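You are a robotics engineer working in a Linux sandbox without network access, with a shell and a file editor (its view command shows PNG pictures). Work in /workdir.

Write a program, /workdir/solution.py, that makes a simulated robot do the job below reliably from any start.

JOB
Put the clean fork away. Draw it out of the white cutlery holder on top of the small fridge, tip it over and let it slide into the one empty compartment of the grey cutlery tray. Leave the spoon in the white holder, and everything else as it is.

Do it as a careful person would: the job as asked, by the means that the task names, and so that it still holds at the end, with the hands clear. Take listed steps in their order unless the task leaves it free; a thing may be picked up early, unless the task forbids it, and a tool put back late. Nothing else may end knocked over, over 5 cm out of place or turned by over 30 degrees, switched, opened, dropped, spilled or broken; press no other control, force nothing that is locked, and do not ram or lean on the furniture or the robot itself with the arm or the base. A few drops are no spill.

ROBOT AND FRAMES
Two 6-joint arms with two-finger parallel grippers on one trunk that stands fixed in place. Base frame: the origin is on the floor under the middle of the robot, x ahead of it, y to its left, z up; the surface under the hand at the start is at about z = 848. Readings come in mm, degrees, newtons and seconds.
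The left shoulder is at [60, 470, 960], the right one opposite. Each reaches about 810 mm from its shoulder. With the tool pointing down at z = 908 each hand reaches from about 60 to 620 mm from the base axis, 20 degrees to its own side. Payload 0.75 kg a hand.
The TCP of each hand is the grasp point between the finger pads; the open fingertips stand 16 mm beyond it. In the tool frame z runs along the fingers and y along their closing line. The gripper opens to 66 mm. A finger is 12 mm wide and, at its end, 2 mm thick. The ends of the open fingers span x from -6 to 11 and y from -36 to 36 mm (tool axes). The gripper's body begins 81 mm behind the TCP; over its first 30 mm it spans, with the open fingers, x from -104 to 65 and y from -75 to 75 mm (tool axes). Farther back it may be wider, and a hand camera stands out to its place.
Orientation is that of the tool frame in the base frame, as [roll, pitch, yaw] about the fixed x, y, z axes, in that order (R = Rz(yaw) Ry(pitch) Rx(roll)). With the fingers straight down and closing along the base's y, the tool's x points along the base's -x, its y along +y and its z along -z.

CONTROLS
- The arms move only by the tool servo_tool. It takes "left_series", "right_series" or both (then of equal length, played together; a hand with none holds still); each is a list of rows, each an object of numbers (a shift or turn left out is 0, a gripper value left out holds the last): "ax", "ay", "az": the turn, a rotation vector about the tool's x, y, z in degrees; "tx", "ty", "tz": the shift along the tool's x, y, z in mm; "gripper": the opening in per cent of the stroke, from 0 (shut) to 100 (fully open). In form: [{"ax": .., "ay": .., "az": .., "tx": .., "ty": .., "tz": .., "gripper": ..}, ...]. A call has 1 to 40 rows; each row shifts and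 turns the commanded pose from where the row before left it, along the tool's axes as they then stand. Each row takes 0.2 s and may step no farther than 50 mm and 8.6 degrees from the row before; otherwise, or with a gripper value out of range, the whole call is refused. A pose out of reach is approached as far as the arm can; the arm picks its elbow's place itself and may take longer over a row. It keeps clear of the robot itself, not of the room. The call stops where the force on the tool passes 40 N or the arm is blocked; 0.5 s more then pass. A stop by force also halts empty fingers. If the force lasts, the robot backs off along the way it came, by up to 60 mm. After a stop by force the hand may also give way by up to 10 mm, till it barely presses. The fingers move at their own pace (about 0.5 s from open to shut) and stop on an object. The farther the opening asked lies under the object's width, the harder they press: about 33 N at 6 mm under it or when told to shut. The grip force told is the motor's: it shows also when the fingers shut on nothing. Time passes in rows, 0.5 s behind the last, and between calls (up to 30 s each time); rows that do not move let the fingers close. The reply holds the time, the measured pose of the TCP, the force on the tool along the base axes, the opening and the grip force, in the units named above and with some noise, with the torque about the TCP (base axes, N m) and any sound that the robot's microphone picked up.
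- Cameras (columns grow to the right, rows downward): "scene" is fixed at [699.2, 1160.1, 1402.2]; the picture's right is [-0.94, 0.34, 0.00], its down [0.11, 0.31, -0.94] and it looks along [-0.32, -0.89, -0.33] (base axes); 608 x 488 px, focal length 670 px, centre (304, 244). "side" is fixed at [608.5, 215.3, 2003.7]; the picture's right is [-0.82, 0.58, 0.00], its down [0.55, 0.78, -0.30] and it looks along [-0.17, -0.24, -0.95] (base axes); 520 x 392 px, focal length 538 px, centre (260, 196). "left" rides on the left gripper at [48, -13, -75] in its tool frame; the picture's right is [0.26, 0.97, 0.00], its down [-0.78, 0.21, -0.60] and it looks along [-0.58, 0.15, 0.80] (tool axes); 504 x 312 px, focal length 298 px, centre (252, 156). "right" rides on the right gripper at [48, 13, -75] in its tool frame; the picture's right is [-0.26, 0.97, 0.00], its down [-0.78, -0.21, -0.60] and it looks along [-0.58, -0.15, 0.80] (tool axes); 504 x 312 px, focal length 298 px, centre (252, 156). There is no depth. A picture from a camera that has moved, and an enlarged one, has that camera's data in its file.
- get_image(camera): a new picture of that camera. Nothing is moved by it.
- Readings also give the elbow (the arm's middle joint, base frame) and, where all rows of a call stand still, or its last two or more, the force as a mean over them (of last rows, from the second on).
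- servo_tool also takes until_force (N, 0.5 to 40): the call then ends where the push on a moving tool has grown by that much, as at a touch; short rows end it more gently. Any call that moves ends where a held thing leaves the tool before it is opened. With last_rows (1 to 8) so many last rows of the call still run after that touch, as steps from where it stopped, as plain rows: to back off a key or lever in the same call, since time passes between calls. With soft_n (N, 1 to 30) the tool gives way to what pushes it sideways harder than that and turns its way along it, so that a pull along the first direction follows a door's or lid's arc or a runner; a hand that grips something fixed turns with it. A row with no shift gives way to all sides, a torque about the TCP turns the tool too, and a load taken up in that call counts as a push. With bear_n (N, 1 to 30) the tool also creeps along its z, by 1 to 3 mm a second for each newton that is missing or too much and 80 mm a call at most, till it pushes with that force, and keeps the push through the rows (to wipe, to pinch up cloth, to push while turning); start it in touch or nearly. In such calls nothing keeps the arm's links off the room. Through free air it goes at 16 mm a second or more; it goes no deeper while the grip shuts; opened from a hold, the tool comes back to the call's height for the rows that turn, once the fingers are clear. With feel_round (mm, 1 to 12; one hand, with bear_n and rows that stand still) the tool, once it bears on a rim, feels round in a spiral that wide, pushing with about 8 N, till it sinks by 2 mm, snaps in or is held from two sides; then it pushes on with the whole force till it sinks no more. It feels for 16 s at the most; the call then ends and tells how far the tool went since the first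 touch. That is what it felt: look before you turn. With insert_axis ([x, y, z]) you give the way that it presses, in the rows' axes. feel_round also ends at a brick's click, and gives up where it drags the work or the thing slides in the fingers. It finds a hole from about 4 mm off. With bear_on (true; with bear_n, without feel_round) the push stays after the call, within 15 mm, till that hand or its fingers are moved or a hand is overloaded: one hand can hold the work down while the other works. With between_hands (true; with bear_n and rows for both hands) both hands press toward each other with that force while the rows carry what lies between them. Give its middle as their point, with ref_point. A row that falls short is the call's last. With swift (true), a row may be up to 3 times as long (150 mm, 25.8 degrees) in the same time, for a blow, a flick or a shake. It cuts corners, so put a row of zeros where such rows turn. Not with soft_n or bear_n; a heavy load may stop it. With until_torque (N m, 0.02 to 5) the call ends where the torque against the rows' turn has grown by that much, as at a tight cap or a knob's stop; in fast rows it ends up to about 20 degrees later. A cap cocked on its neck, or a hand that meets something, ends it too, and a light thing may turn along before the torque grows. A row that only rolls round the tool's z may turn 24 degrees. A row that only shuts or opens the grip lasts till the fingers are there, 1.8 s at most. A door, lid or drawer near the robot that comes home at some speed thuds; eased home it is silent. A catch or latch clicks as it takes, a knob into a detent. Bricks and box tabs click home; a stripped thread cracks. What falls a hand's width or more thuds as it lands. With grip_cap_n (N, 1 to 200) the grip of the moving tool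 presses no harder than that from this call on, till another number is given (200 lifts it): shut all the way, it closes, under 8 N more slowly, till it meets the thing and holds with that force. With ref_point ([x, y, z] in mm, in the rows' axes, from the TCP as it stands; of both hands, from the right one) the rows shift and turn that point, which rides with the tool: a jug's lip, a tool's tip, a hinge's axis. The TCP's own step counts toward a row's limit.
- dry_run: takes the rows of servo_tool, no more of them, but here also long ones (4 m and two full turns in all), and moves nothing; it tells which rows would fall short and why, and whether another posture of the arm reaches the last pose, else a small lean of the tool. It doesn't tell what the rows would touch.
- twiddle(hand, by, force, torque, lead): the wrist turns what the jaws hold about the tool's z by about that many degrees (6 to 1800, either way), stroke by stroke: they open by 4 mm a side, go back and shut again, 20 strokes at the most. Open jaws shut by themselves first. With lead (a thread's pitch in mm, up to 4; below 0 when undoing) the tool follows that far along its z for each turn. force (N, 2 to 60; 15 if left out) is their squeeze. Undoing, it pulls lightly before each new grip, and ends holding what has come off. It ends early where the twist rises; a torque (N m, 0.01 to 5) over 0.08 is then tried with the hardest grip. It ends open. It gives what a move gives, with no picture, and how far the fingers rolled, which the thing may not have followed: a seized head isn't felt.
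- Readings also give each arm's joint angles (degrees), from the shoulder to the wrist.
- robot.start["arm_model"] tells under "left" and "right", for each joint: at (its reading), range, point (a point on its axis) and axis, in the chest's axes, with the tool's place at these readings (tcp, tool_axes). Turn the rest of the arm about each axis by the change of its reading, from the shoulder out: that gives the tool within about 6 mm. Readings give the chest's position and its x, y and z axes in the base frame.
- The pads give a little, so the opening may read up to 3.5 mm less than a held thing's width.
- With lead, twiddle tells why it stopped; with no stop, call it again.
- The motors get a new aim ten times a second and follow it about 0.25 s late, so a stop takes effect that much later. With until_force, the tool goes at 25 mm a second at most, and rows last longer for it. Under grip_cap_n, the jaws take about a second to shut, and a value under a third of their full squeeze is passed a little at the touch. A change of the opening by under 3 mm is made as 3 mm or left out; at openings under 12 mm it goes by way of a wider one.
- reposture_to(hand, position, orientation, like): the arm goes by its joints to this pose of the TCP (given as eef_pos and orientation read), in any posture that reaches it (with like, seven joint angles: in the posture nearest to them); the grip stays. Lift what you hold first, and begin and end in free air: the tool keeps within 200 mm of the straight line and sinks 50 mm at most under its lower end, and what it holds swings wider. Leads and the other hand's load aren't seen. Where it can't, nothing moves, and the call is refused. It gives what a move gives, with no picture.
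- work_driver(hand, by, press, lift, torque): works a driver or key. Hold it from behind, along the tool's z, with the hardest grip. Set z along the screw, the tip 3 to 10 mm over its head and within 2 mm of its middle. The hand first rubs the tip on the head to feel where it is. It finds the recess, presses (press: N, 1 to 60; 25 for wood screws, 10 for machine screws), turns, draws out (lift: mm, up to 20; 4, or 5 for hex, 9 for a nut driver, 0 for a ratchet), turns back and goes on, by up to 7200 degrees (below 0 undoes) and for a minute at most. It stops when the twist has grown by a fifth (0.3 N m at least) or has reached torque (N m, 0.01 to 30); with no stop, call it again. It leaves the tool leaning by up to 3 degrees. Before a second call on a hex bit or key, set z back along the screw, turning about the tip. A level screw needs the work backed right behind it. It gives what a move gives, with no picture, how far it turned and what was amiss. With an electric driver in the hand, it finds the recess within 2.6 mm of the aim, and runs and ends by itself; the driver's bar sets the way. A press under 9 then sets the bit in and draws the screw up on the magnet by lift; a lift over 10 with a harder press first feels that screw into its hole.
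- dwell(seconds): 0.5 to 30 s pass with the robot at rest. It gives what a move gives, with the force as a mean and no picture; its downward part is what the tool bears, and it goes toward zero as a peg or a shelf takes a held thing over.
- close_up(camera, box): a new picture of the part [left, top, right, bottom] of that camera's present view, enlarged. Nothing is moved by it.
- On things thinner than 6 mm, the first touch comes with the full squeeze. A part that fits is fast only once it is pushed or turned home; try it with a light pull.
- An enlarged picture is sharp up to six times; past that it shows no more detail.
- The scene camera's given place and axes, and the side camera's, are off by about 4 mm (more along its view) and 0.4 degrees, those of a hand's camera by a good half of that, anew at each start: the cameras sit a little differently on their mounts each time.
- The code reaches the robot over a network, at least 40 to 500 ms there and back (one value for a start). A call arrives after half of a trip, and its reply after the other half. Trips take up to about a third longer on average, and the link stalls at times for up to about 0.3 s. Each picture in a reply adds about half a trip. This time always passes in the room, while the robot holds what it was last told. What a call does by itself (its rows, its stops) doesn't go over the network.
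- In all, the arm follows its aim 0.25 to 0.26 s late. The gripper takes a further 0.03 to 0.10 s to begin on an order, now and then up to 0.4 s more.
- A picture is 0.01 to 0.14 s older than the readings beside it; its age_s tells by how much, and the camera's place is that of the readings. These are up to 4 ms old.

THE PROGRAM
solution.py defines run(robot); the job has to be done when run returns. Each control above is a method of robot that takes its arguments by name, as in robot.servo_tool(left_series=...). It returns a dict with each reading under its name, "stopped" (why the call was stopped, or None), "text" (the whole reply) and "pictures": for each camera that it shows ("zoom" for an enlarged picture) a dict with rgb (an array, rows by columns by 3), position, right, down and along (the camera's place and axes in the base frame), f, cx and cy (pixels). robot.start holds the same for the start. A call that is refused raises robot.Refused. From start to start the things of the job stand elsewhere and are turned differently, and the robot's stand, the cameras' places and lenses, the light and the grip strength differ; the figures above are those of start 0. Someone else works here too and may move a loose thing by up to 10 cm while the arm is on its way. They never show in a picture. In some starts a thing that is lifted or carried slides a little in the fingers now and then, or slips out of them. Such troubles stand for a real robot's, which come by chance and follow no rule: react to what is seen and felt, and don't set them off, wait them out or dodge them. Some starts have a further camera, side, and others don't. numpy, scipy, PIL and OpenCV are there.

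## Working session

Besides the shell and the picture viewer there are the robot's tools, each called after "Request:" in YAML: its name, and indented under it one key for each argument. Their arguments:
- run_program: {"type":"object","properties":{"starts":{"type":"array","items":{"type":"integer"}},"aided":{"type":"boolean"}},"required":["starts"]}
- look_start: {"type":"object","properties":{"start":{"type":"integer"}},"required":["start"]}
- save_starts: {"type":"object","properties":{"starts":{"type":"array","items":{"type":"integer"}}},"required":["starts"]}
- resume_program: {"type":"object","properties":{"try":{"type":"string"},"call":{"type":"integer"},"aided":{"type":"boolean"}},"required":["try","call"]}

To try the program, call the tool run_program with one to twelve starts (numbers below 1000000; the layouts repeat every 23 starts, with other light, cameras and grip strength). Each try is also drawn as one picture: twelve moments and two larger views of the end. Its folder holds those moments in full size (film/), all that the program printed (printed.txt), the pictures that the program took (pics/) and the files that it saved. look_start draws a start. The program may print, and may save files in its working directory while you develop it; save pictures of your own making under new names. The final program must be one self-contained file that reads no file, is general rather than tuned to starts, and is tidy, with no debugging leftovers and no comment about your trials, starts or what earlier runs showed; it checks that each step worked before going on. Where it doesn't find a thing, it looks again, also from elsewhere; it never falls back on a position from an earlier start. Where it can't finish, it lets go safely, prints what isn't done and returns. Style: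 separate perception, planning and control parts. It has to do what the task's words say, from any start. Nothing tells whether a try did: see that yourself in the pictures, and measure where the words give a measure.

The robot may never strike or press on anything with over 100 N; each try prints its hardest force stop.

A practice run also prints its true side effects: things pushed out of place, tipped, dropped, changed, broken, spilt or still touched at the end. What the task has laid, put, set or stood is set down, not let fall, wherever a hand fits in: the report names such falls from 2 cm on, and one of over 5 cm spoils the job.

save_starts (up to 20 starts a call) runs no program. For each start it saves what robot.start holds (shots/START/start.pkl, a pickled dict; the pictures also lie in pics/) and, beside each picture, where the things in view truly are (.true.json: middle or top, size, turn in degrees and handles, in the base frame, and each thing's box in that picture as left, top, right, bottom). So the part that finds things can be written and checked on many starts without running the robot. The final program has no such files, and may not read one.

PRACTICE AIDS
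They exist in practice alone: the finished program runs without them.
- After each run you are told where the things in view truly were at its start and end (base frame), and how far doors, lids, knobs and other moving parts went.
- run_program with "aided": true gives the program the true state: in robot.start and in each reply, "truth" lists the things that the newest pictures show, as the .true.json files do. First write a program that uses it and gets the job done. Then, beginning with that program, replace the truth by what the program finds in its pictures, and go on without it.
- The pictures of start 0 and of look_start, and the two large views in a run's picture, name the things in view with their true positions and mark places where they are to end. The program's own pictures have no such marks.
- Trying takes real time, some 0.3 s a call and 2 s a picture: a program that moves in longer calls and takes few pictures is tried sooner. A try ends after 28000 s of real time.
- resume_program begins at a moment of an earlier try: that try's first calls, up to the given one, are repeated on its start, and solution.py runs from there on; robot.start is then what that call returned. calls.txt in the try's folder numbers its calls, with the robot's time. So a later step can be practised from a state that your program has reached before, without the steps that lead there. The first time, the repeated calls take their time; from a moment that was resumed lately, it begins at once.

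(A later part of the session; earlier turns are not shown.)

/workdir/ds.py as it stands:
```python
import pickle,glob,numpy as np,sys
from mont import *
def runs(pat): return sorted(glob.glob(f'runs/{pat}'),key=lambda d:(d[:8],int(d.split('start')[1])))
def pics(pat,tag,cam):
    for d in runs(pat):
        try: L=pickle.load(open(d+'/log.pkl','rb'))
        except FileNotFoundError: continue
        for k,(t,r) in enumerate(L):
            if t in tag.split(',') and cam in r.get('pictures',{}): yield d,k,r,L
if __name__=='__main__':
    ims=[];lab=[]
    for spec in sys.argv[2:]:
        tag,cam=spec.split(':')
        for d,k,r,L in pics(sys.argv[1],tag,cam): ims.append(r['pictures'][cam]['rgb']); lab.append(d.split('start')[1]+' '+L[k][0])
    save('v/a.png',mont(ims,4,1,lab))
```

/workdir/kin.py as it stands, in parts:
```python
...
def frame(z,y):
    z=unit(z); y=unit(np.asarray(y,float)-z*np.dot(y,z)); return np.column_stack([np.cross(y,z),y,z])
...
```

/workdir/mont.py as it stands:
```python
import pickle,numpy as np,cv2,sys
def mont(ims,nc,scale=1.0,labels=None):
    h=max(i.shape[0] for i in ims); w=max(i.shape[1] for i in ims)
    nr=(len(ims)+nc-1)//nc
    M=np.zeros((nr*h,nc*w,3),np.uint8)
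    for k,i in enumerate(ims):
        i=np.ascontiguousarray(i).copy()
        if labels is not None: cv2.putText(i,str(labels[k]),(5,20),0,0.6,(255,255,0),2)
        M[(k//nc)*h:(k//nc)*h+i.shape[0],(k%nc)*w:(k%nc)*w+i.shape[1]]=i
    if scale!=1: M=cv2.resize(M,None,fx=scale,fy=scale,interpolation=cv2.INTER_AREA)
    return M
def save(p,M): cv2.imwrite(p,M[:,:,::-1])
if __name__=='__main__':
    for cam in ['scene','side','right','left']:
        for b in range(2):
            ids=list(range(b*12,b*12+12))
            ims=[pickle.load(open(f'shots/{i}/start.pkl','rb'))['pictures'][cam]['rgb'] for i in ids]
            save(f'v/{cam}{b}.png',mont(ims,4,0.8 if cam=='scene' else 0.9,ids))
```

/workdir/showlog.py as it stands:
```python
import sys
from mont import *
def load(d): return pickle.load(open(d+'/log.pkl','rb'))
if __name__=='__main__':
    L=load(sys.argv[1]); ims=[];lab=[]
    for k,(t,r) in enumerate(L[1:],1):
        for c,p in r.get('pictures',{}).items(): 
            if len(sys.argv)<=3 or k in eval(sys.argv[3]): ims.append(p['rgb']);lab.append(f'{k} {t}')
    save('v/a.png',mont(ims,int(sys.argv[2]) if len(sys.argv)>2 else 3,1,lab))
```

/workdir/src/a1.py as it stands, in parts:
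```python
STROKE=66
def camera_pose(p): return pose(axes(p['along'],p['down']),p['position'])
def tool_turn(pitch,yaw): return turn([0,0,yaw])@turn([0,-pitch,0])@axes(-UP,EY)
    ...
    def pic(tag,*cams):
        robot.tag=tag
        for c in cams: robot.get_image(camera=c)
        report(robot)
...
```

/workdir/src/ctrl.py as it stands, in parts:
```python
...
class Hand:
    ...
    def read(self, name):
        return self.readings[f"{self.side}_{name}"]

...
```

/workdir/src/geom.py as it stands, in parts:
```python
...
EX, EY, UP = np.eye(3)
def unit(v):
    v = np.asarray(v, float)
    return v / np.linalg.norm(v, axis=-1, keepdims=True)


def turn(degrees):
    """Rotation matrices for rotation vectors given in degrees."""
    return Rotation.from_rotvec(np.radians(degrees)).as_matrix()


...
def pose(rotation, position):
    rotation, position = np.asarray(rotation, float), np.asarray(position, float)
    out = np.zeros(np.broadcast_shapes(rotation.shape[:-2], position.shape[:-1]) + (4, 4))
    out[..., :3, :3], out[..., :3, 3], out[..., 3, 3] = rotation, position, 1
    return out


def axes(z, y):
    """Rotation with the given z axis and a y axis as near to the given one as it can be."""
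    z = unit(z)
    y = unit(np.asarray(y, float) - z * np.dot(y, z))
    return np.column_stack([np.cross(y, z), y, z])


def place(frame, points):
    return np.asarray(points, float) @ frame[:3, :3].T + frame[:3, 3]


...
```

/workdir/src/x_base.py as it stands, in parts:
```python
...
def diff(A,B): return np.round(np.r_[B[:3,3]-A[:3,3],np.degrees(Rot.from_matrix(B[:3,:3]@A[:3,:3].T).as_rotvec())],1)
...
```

View /workdir/v/a.png

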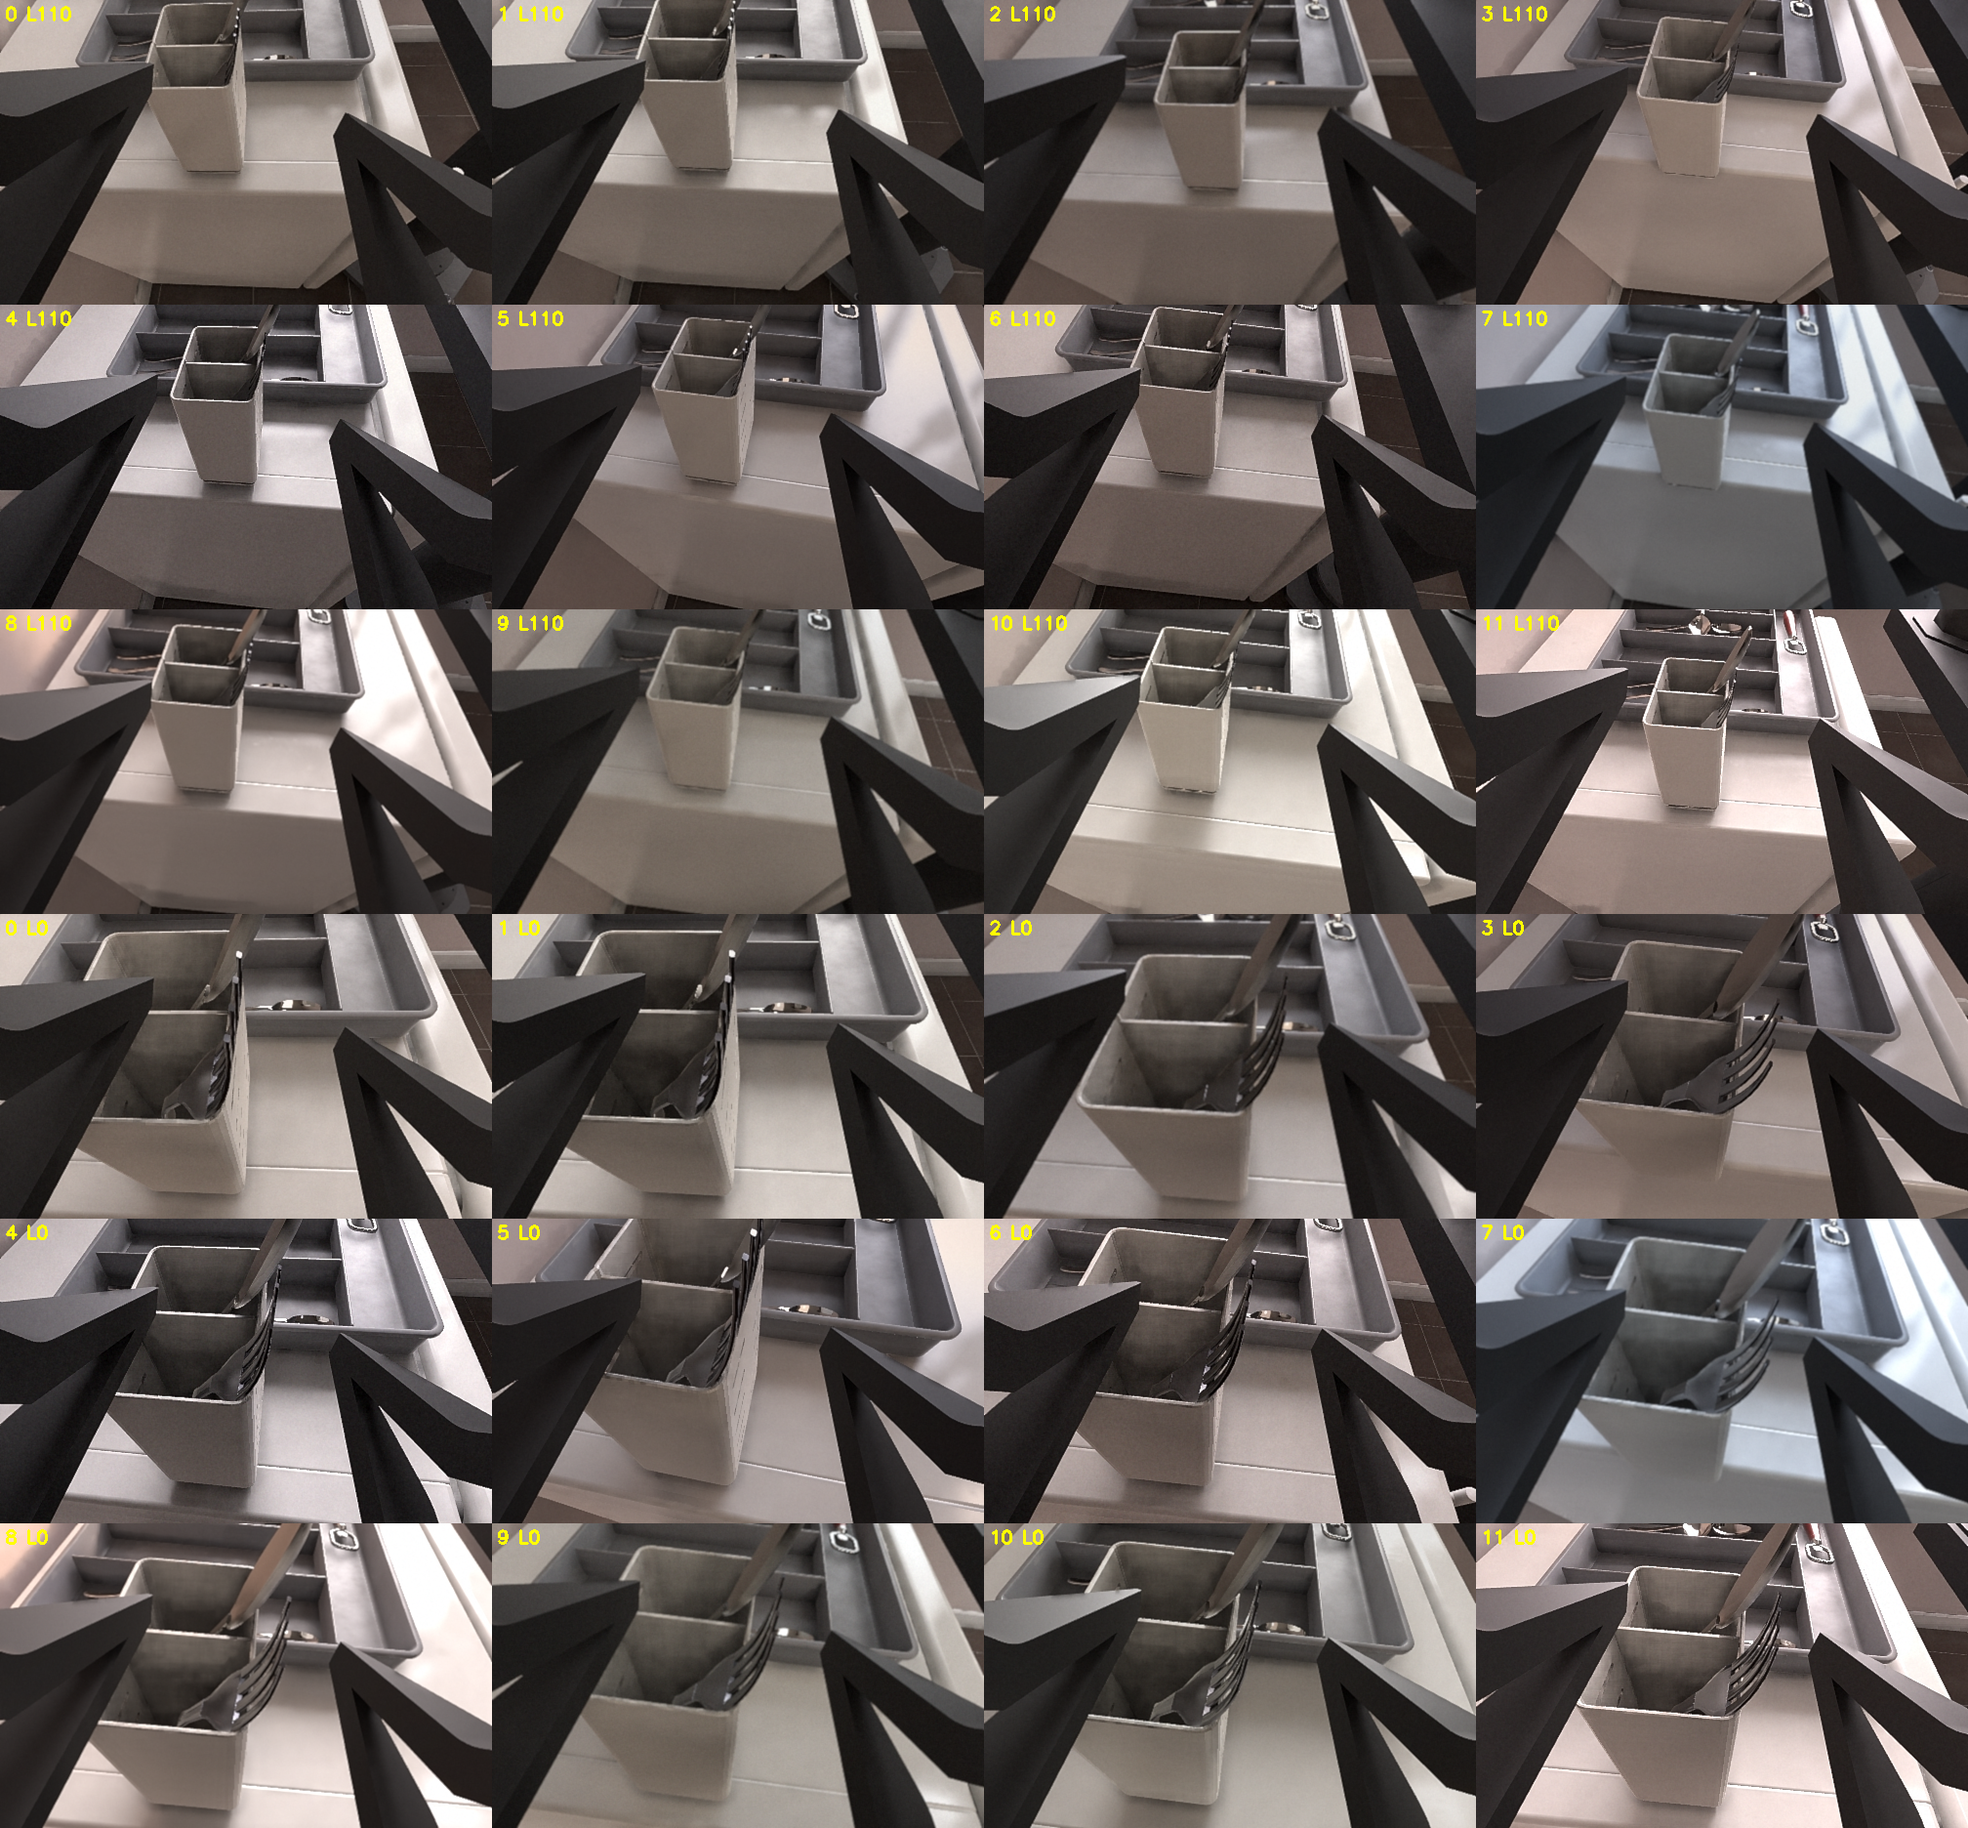

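```bash
cd /workdir; python3 ds.py '009*' survey:left survey:right; cp v/a.png v/b.png; python3 ds.py '009_start[1-4]' Ra:right Rb:right Rpre:right Rin:right Lback:left; python3 - <<'E'
import cv2
a=cv2.imread('/workdir/v/b.png'); cv2.imwrite('/workdir/v/b.png',cv2.resize(a,None,fx=.8,fy=.8,interpolation=cv2.INTER_AREA))
a=cv2.imread('/workdir/v/a.png'); cv2.imwrite('/workdir/v/a.png',cv2.resize(a,None,fx=.8,fy=.8,interpolation=cv2.INTER_AREA))
E
```

```text
(no output)
```

View /workdir/v/b.png

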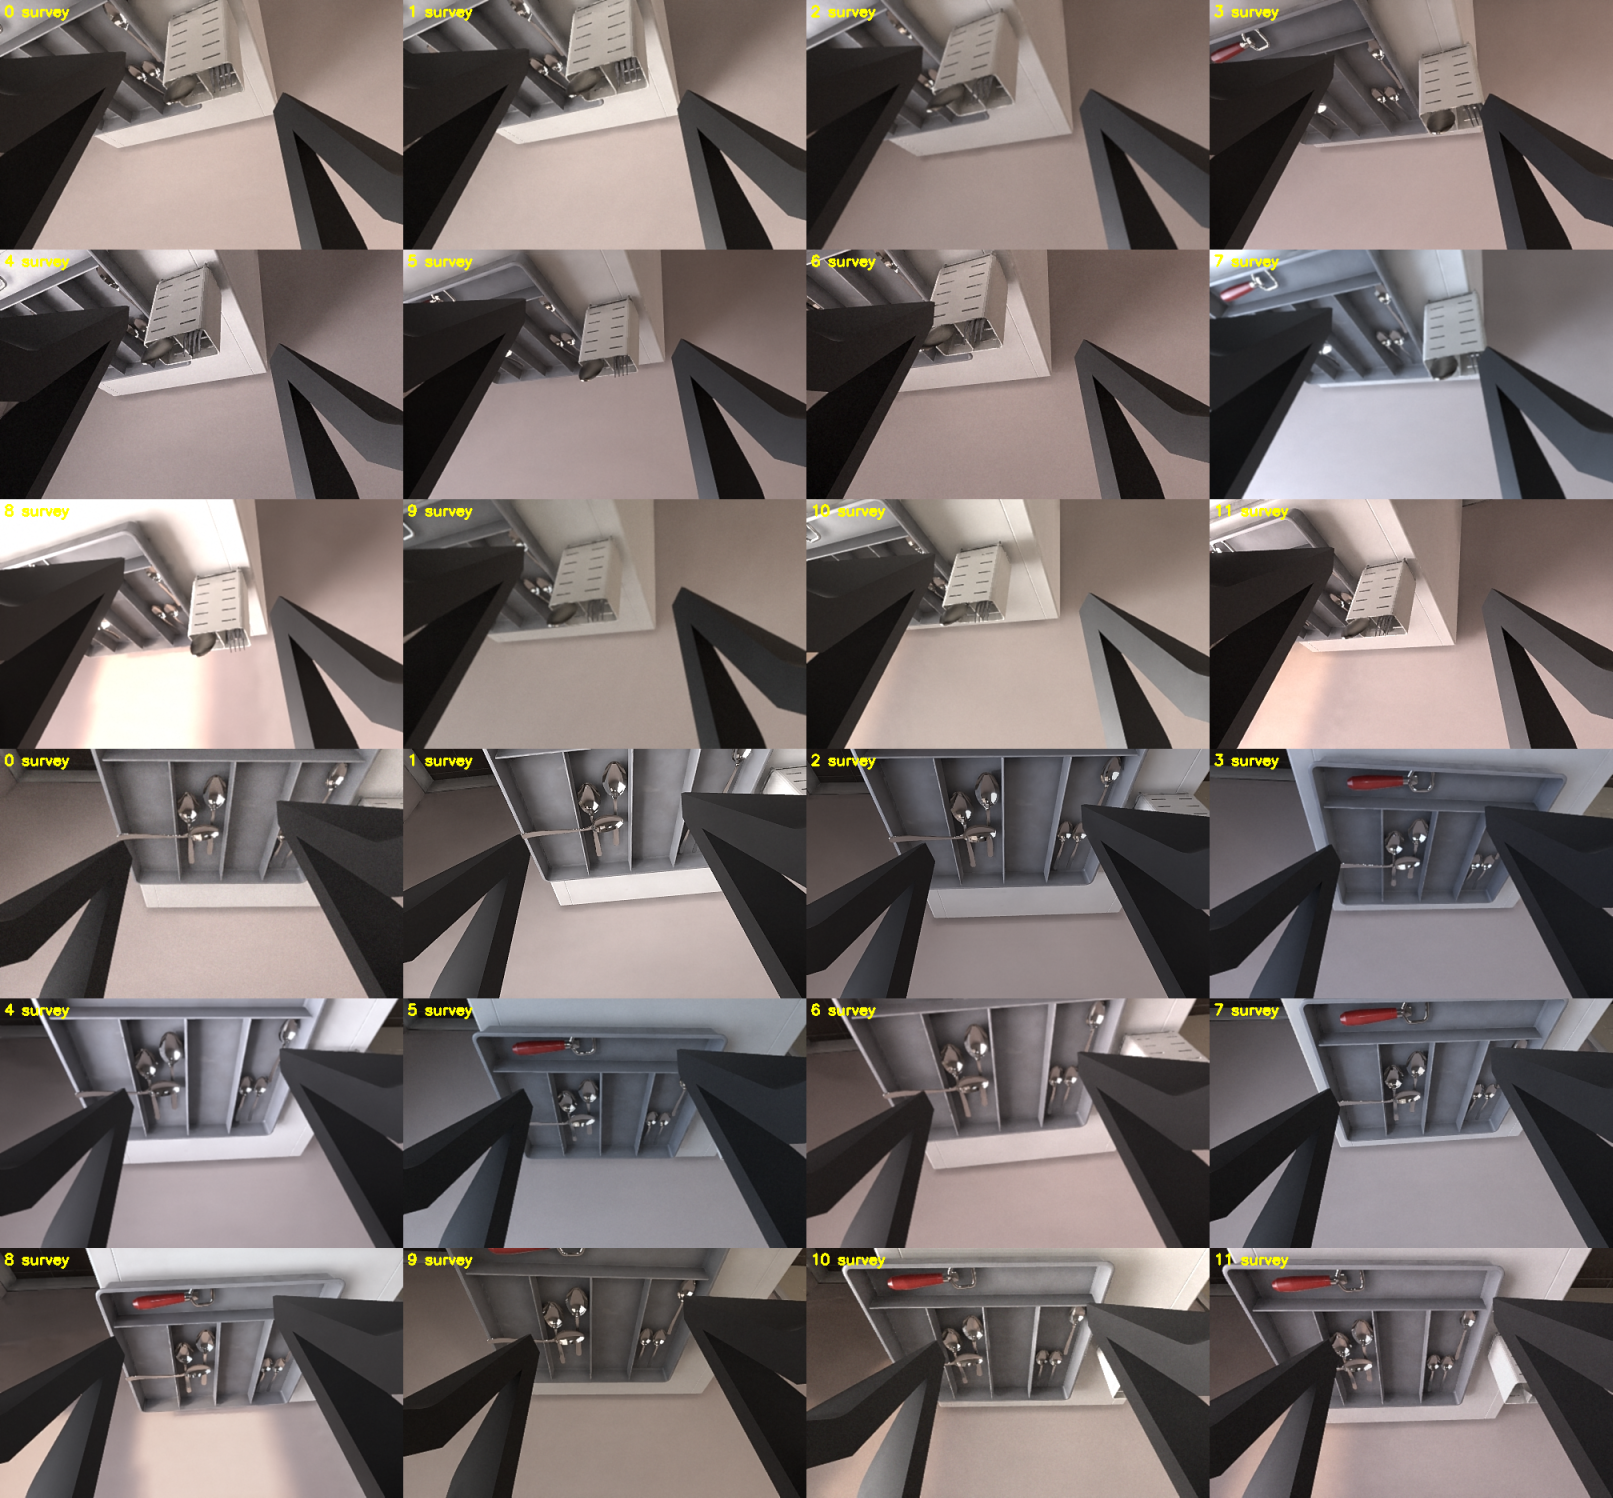

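View /workdir/v/a.png

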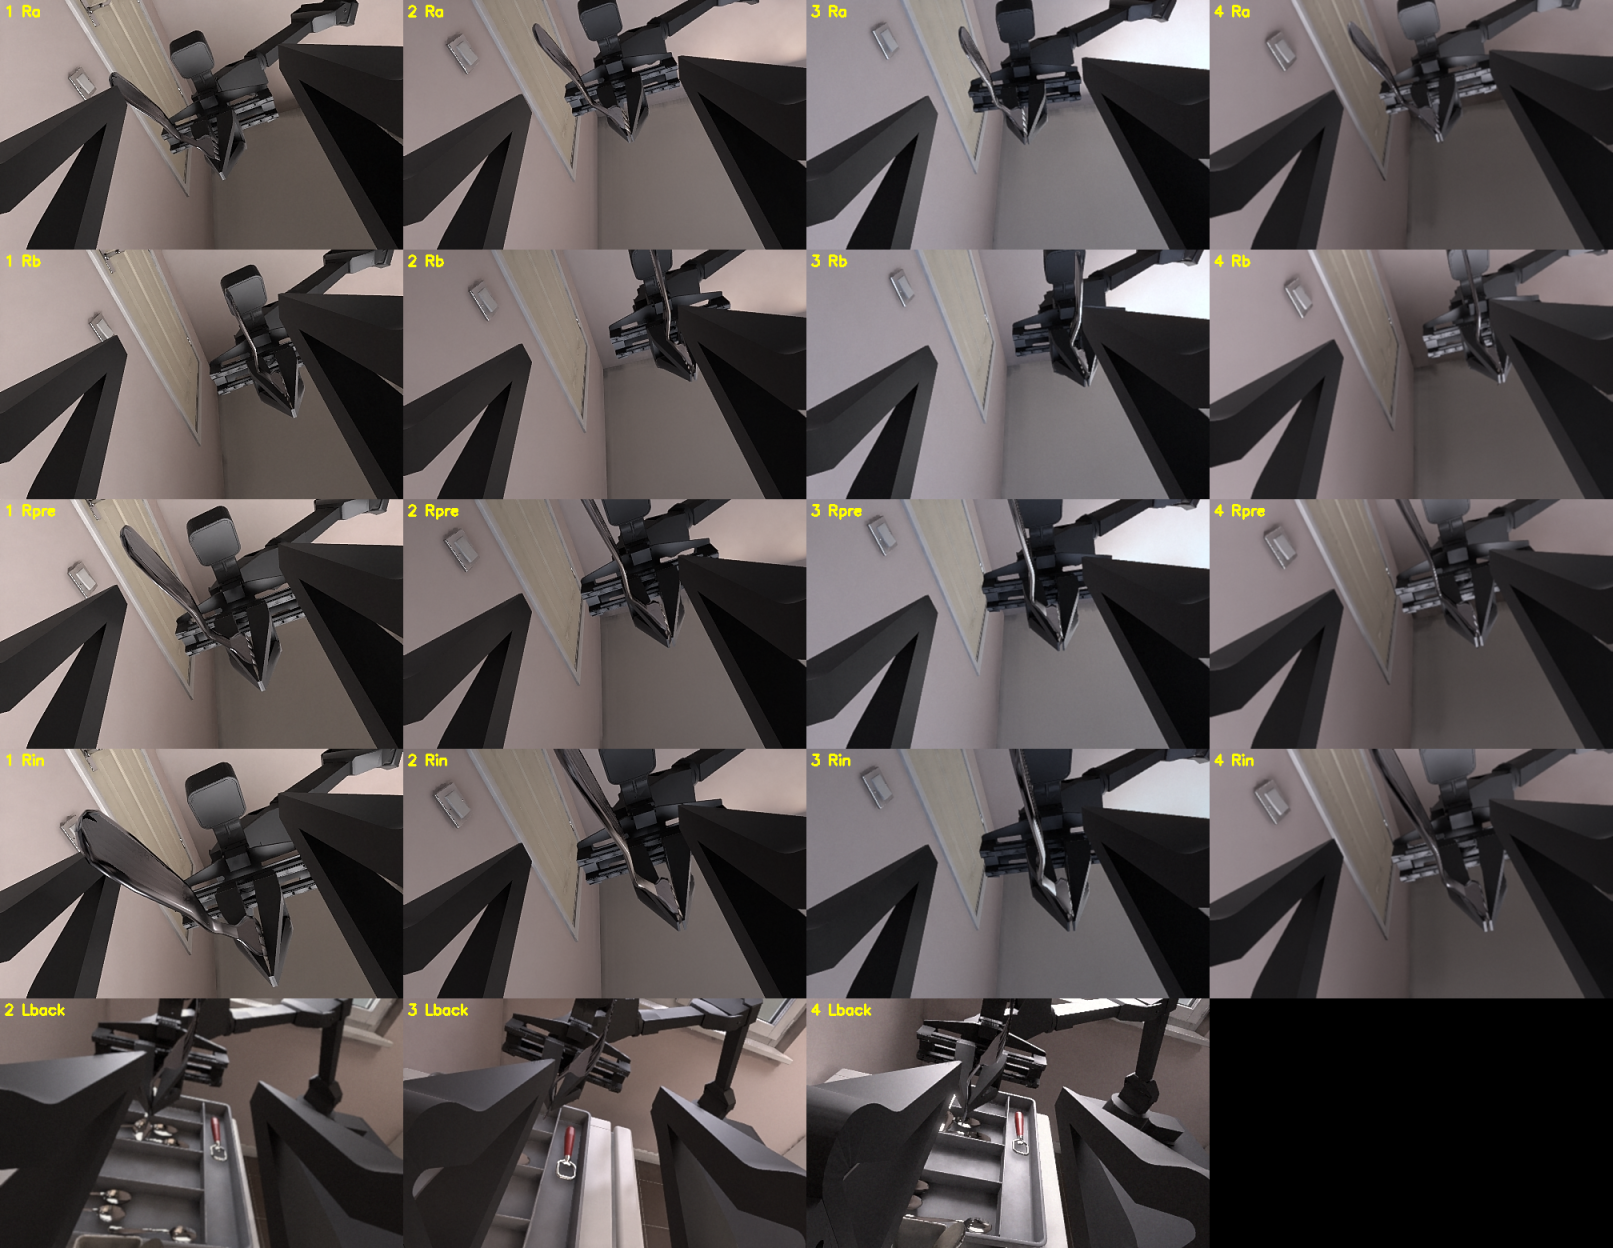

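```bash
cd /workdir; python3 showlog.py runs/004_start19 4 "range(1,9)"
```

```text
(no output)
```

View /workdir/v/a.png

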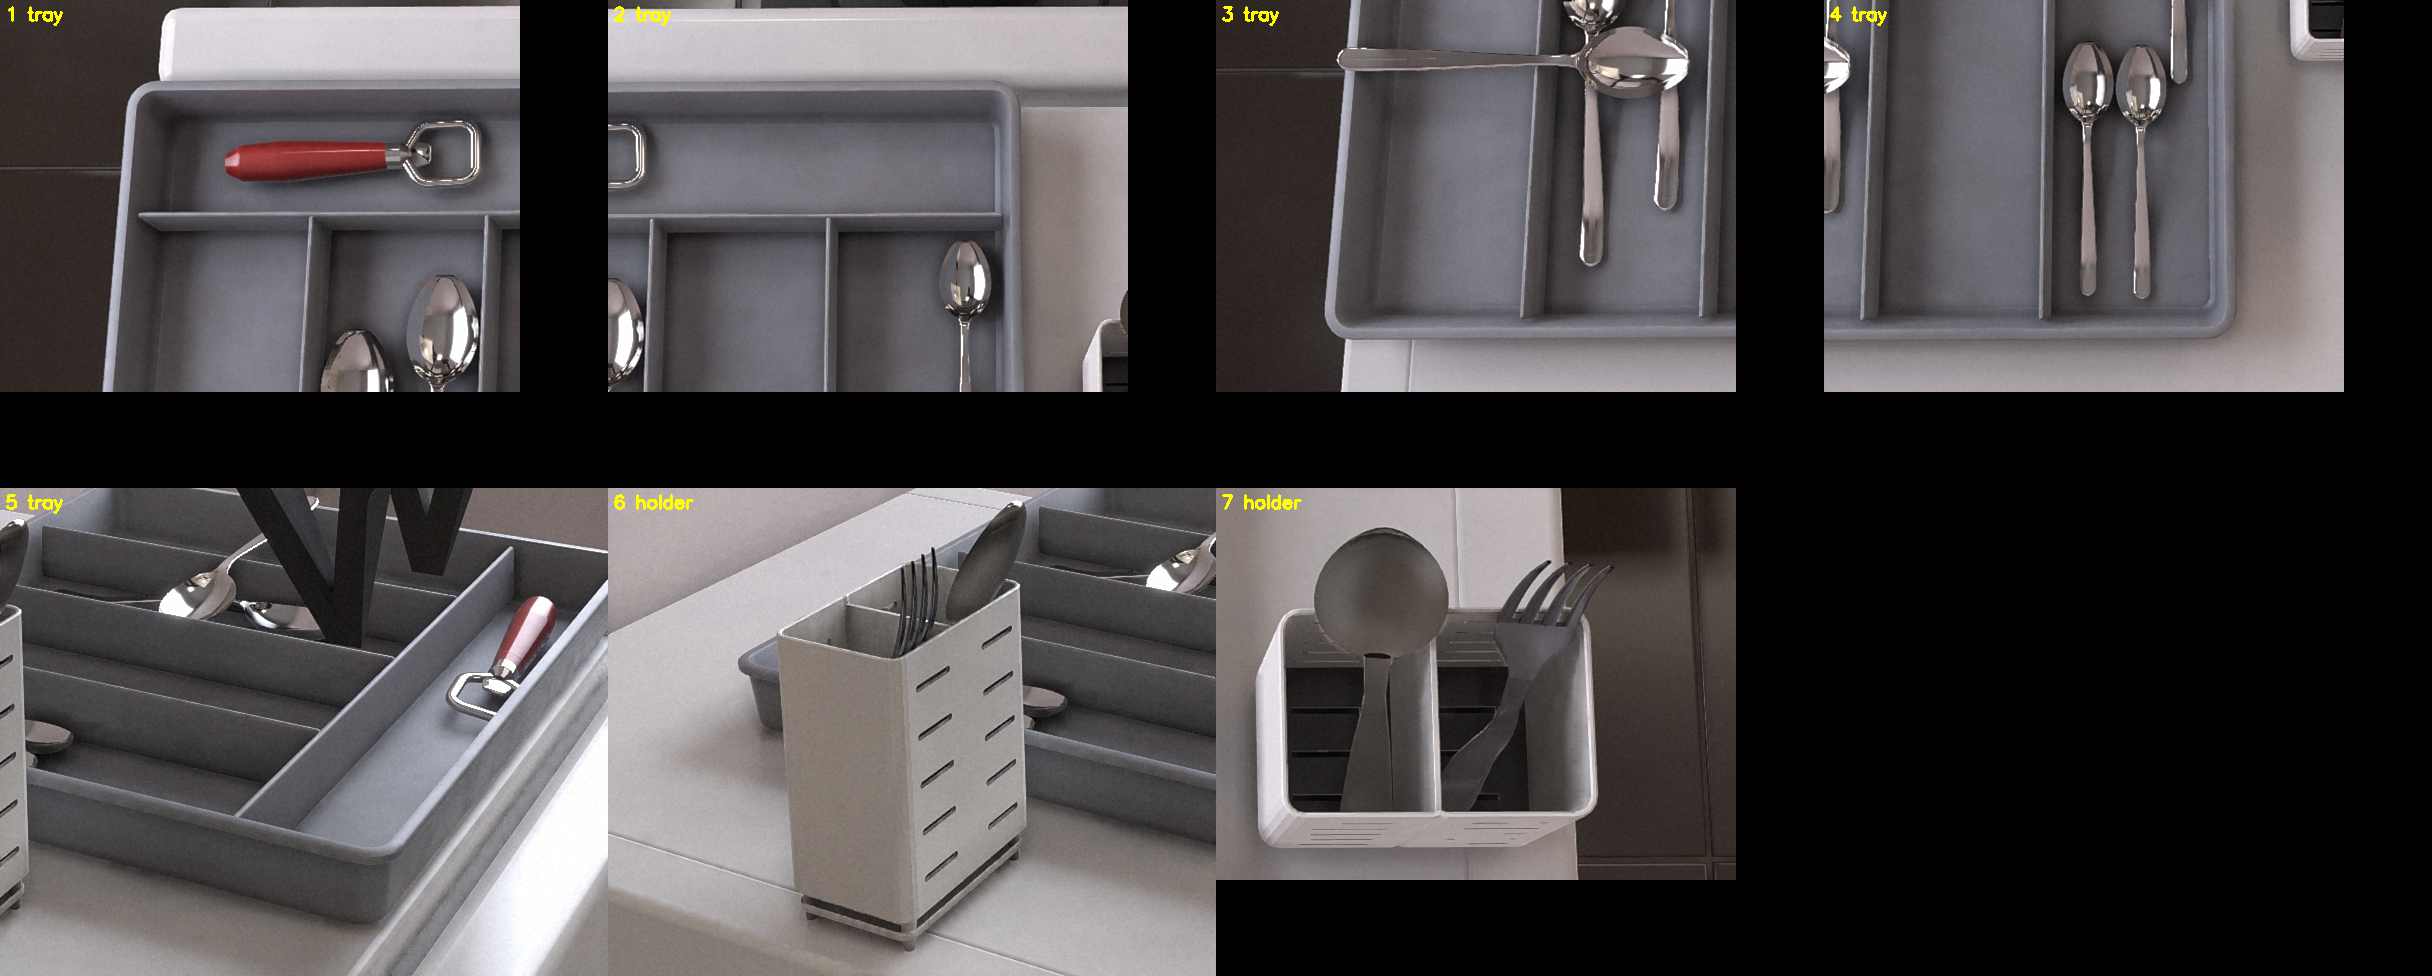

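```bash
cd /workdir; cat > src/see.py <<'E'
BINS = 12               # edge directions told apart
WORTH = 60              # a whole outline counts as this many independent measurements


def camera_pose(picture):
    return pose(axes(picture["along"], picture["down"]), picture["position"])


class View:
    """A picture with its camera, and how much each pixel looks like an edge in each direction."""

    def __init__(self, picture, blockers=()):
        self.camera = camera_pose(picture)
        self.eye = self.camera[:3, 3]
        self.f, self.centre = picture["f"], np.array([picture["cx"], picture["cy"]]) - 0.5
        self.grey = cv2.cvtColor(np.asarray(picture["rgb"], np.uint8), cv2.COLOR_RGB2GRAY).astype(np.float32)
        self.free = np.ones_like(self.grey)
        for corners in blockers:
            cv2.fillConvexPoly(self.free, cv2.convexHull(self.project(corners).astype(np.int32)), 0)
        self.edges = self._edges()
        self._evidence = {}

    def project(self, points):
        local = (points - self.eye) @ self.camera[:3, :3]
        return self.centre + self.f * local[..., :2] / np.maximum(local[..., 2:], 1)

    def _edges(self):
        smooth = cv2.GaussianBlur(np.sqrt(self.grey + 20), (0, 0), 0.8)
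        gx, gy = cv2.Sobel(smooth, -1, 1, 0), cv2.Sobel(smooth, -1, 0, 1)
        size = np.hypot(gx, gy) + 1e-6
        v, u = np.indices(size.shape, np.float32)
        ahead, behind = (cv2.remap(size, u + s * gx / size, v + s * gy / size, cv2.INTER_LINEAR)
                         for s in (1, -1))
        grain = max(np.median(size[(self.free > 0) & (self.grey < 250)]), 0.1)
        strength = np.clip((size / grain - 2) / 3, 0, 1) * (size >= ahead) * (size > behind) * self.free
        strength *= size / np.maximum(np.abs(gx), np.abs(gy)).clip(1e-6)
        direction = np.arctan2(gy, gx)
        return [strength * np.exp(8 * (np.cos(2 * (direction - np.pi * k / BINS)) - 1)) for k in range(BINS)]

    def evidence(self, blur):
        """Per direction: nearness to an edge (0 to 1), and what chance alone gives there."""
        if blur not in self._evidence:
            layers = []
            for edges in self.edges:
                near = np.tanh(1.2 * 2.5 * blur * cv2.GaussianBlur(edges, (0, 0), blur))
                reach = 2 * int(2 * blur + 10) + 1
                layers.append(np.dstack([near, cv2.blur(near, (reach, reach)), self.free]))
            self._evidence[blur] = np.vstack(layers).astype(np.float32)
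        return self._evidence[blur]

    def sample(self, blur, pixels, normals):
        height, width = self.grey.shape
        u, v = pixels[..., 0], pixels[..., 1]
        layer = np.round(np.arctan2(normals[..., 1], normals[..., 0]) * BINS / np.pi) % BINS
        v = np.where((v > 0) & (v < height - 1), v + height * layer, -9)
        return cv2.remap(self.evidence(blur), u.astype(np.float32), v.astype(np.float32), cv2.INTER_LINEAR)


class Shape:
    """Edges of a thing as points, each with its direction and the two faces that meet there.

    A sharp edge shows when either face is turned to the eye, a rounded one when just one is.
    """

    def __init__(self, parts):
        self.parts = parts
        self.points, self.tangents, self.face_a, self.face_b, self.rounded, self.weights = (
            np.concatenate(column).astype(np.float32) for column in zip(*parts))

    def where(self, keep):
        return Shape([[column[keep(part[0])] for column in part] for part in self.parts])

    def shown(self, eyes):
        """Weight of each point as seen from each eye (given in the shape's own frame)."""
        a, b = (eyes @ faces.T > np.sum(faces * self.points, 1) for faces in (self.face_a, self.face_b))
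        return np.where(self.rounded > 0, a ^ b, a | b) * self.weights


def edge(corners, face_a, face_b=None, spacing=6, rounded=False, weight=1.0):
    """Points along a polyline, as a part of a Shape. Faces are given once or per corner."""
    corners = np.asarray(corners, float)
    run = np.r_[0, np.cumsum(np.linalg.norm(np.diff(corners, axis=0), axis=1))]
    count = max(1, round(run[-1] / spacing))
    at = (np.arange(count) + 0.5) * run[-1] / count

    def along(values, offset=0.0):
        values = np.broadcast_to(values, corners.shape)
        return np.column_stack([np.interp(at + offset, run, column) for column in values.T])

    return (along(corners), unit(along(corners, 0.5) - along(corners, -0.5)), along(face_a),
            along(face_a if face_b is None else face_b), np.full(count, rounded), np.full(count, weight))


def ring(half_x, half_y, radius, z):
    """Corners and outward normals of a rounded rectangle."""
    corners, normals = [], []
    for quarter, (sx, sy) in enumerate(((1, 1), (-1, 1), (-1, -1), (1, -1))):
        for arc in np.radians(90 * quarter + np.linspace(0, 90, 4)):
            normals.append([np.cos(arc), np.sin(arc), 0])
            corners.append([sx * (half_x - radius), sy * (half_y - radius), z] + radius * np.array(normals[-1]))
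    return np.array(corners + corners[:1]), np.array(normals + normals[:1])


class Belief:
    """A pose with its uncertainty: turns about its origin (degrees) and shifts (mm), in base axes."""

    def __init__(self, frame, spread, match=0.0):
        spread = np.asarray(spread, float)
        self.frame, self.match = frame, match
        self.spread = np.diag(spread ** 2) if spread.ndim == 1 else spread

    def widened(self, degrees, mm, pivot=None):
        """With a further unknown turn about the pivot, and an unknown shift."""
        lever = np.eye(6)
        if pivot is not None:
            lever[3:, :3] = np.cross(np.radians(np.eye(3)), self.frame[:3, 3] - pivot).T
        extra = np.diag(np.r_[np.broadcast_to(degrees, 3), np.broadcast_to(mm, 3)] ** 2.0)
        return Belief(self.frame, self.spread + lever @ extra @ lever.T, self.match)

    def poses(self, offsets):
        return pose(turn(offsets[:, :3]) @ self.frame[:3, :3], self.frame[:3, 3] + offsets[:, 3:])


class Fitter:
    """Finds the pose near a belief at which a shape's edges lie best on those of a view."""

    def __init__(self, view, shape, belief):
        self.view, self.shape, self.belief = view, shape, belief
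        self.stiffness = np.linalg.inv(belief.spread)

    def _outline(self, offsets, every=1):
        frames = self.belief.poses(offsets)
        relative = (np.linalg.inv(self.view.camera) @ frames).astype(np.float32)
        weights = self.shape.shown(np.linalg.inv(relative)[:, :3, 3])
        weights /= weights.sum(1, keepdims=True) + 1e-6
        used = np.flatnonzero(weights.any(0))[::every]
        into_camera = relative[:, :3, :3].transpose(0, 2, 1)
        levers = self.shape.points[used] @ into_camera
        points = levers + relative[:, None, :3, 3]
        planes = np.cross(points, self.shape.tangents[used] @ into_camera)
        planes /= np.linalg.norm(planes[..., :2], axis=-1, keepdims=True) + 1e-6
        scale = self.view.f / np.maximum(points[..., 2:], 20)
        pixels = self.view.centre.astype(np.float32) + scale * points[..., :2]
        return pixels, planes, scale, levers, every * weights[:, used] * (points[..., 2] > 20)

    def _rate(self, offsets, blur, every=1):
        pixels, planes, _, _, weights = self._outline(offsets, every)
        near, chance, free = np.moveaxis(self.view.sample(blur, pixels, planes), -1, 0)
        gain = np.sum(weights * free * (near - chance), 1)
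        match = gain / np.maximum(np.sum(weights * free, 1), 0.25)
        return WORTH * gain - 0.5 * np.sum(offsets @ self.stiffness * offsets, 1), match

    def _improve(self, offsets, blur):
        pixels, planes, scale, levers, weights = self._outline(offsets)
        behind, near, ahead = (self.view.sample(blur, pixels + side * blur * planes[..., :2], planes)[..., 0]
                               for side in (-0.5, 0, 0.5))
        to_base = self.view.camera[:3, :3].T
        slopes = scale * np.concatenate([np.radians(np.cross(levers, planes)) @ to_base, planes @ to_base], -1)
        weighted = (WORTH * weights[..., None] * slopes).transpose(0, 2, 1)
        sureness = weighted @ (slopes * near[..., None]) / blur ** 2
        pull = (weighted @ (ahead - behind)[..., None])[..., 0] / blur - offsets @ self.stiffness
        return offsets + 1.3 * np.linalg.solve(sureness + self.stiffness, pull[..., None])[..., 0], sureness

    def solve(self, samples=1500, blurs=(5, 2.5, 1.2)):
        random = np.random.default_rng(0)
        offsets = 1.2 * random.multivariate_normal(np.zeros(6), self.belief.spread, samples)
        rates = np.concatenate([self._rate(batch, blurs[0], 2)[0]
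                                for batch in np.array_split(offsets, samples // 1000 + 1)])
        keep = 40 + samples // 50
        for blur in blurs:
            offsets = offsets[np.argsort(-rates)[:keep]]
            for _ in range(4):
                offsets, sureness = self._improve(offsets, blur)
            rates = self._rate(offsets, blur)[0]
            keep = max(30, keep // 2)
        for _ in range(2):
            best = np.argmax(rates)
            shake = np.linalg.inv(sureness[best] / 60 + self.stiffness)
            offsets = np.vstack([offsets[best], random.multivariate_normal(offsets[best], shake, 30)])
            for _ in range(6):
                offsets, sureness = self._improve(offsets, blurs[-1])
            rates, matches = self._rate(offsets, blurs[-1])
        best = np.argmax(rates)
        return Belief(self.belief.poses(offsets)[best], np.linalg.inv(sureness[best] / 6 + self.stiffness),
                      matches[best])
E
cat > shapes_dev.py <<'E'
from lib import *
HP=dict(hx=32,hy=47.5,r=7,wall=2,bot=12,base=5,sy=23,sl=12,z0=27,dz=22,sh=1.5,div=129,taper=0)
def holder(p=HP):
    p=type('P',(),p); parts=[]
    top,out=ring(p.hx,p.hy,p.r,134); low,_=ring(p.hx-p.taper,p.hy-p.taper,p.r,p.bot)
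    parts+=[edge(top,UP,out,5),edge(top-p.wall*out,UP,spacing=5),edge(low,out,weight=.5),edge(low*[1,1,0]+[0,0,p.base],out,weight=.5)]
    for a,b,n in zip(top[:-1],low,out):
        parts.append(edge([a,b],turn([0,0,-15])@n,turn([0,0,15])@n,12,True,1) if abs(n[0]*n[1])>.1 else
            edge([a,b],n,unit(n+.27*np.sign(a)*(np.abs(n)<.1)*[1,1,0]),12,True,1))
    for s in(-1,1):
        parts.append(edge([[-p.hx+3,s*p.wall/2,p.div],[p.hx-3,s*p.wall/2,p.div]],UP,spacing=5))
        for y in(-p.sy,p.sy):
            for k in range(5):
                for h in(-p.sh,p.sh):
                    z=p.z0+k*p.dz+h; x=s*(p.hx-p.taper*(134-z)/122)
                    parts.append(edge([[x,y-p.sl,z],[x,y+p.sl,z]],s*EX,spacing=12,weight=1))
    return Shape(parts)
TP=dict(r=16,lipz=38,lip=8,inset=12,oin=8,dz=34,cx=-101.5,y1=92,y2=4,y3=-84,dt=1.2)
def tray(p=TP):
    p=type('P',(),p)
    top,out=ring(180,200,p.r,p.lipz)
    parts=[edge(top,UP,out,14),edge(top-p.lip*out+[0,0,40-p.lipz],UP,spacing=14,weight=.7),edge(top-p.oin*out-[0,0,p.lipz],out-.2*UP,spacing=14,weight=.5)]
    for a,b,n in[([p.cx,-188,0],[p.cx,188,0],EX)]+[([p.cx,y,0],[168,y,0],EY) for y in(p.y1,p.y2,p.y3)]:
        line=np.array([a,b],float)
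        for s in(-1,1):
            parts+=[edge(line+s*p.dt*n+p.dz*UP,UP,spacing=14),edge(line+s*p.dt*n+4*UP,s*n,spacing=14,weight=.4)]
    return Shape(parts)
E
cat > lib.py <<'E'
import pickle,glob,time
for _f in('geom','see'): exec(open(f'/workdir/src/{_f}.py').read())
from mont import mont,save
np.set_printoptions(precision=1,suppress=True,linewidth=170)
def draw(pic,items,scale=1,view=None):
    v=view or View(pic); im=cv2.resize(np.ascontiguousarray(pic['rgb']),None,fx=scale,fy=scale,interpolation=cv2.INTER_CUBIC)
    if view is not None:
        m=cv2.resize(view.free,im.shape[1::-1])<.5; im[m,2]=np.minimum(255,im[m,2].astype(int)+60)
    for (sh,T),col in zip(items,[(0,255,0),(255,0,0),(255,255,0),(0,255,255)]):
        w=sh.shown(place(np.linalg.inv(T),v.eye)[None].astype(np.float32))[0]
        for u in v.project(place(T,sh.points[w>0])):
            if abs(u).max()<3000: cv2.circle(im,tuple(int(round(x*16)) for x in(u+.5)*scale-.5),12,col,-1,cv2.LINE_AA,4)
    return im
def load(d): return pickle.load(open(d+'/log.pkl','rb'))
def P(r): return list(r['pictures'].values())[0]
def tr(r,name,key='centre'):
    for t in r['truth']:
        if t['name']==name and key in t: return t
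def rv(T): return np.degrees(Rotation.from_matrix(T[:3,:3]).as_rotvec())
E
cat > t8.py <<'E'
from shapes_dev import *
L=load('runs/004_start19'); ims=[]
for k in range(1,8):
    p=P(L[k][1]); v=View(p); sh=tray() if k<6 else holder()
    b=Belief(pose(np.eye(3),[541,-170 if k<6 else 110,850]),[.2,.2,.3,1,1,1]).widened(.4,3,v.eye)
    t=time.time(); r=Fitter(v,sh,b).solve(blurs=(10,5,2.5)); print(k,r.frame[:3,3],rv(r.frame),round(r.match,2),round(time.time()-t,1))
    if k in(2,3,5,6,7): ims.append(draw(p,[(sh,r.frame)]))
save('v/a.png',mont(ims,3))
E
python3 t8.py
```

```text
1 [ 541.9 -169.8  848.4] [ 0.1 -0.1 -0. ] 0.21 0.4
2 [ 541.1 -165.1  848.4] [ 0.2 -0.  -0. ] 0.21 0.3
3 [ 544.  -170.   848.5] [ 0.1 -0.1  0.1] 0.15 0.3
4 [ 543.5 -164.9  848.4] [ 0.3 -0.1  0. ] 0.17 0.3
5 [ 544.6 -167.5  847.7] [ 0.1 -0.   0.2] 0.21 0.4
6 [546.8 114.5 846.4] [ 0.2 -0.   0.4] 0.39 0.3
7 [544.1 111.7 849.1] [ 0.2 -0.  -0.1] 0.29 0.2
```

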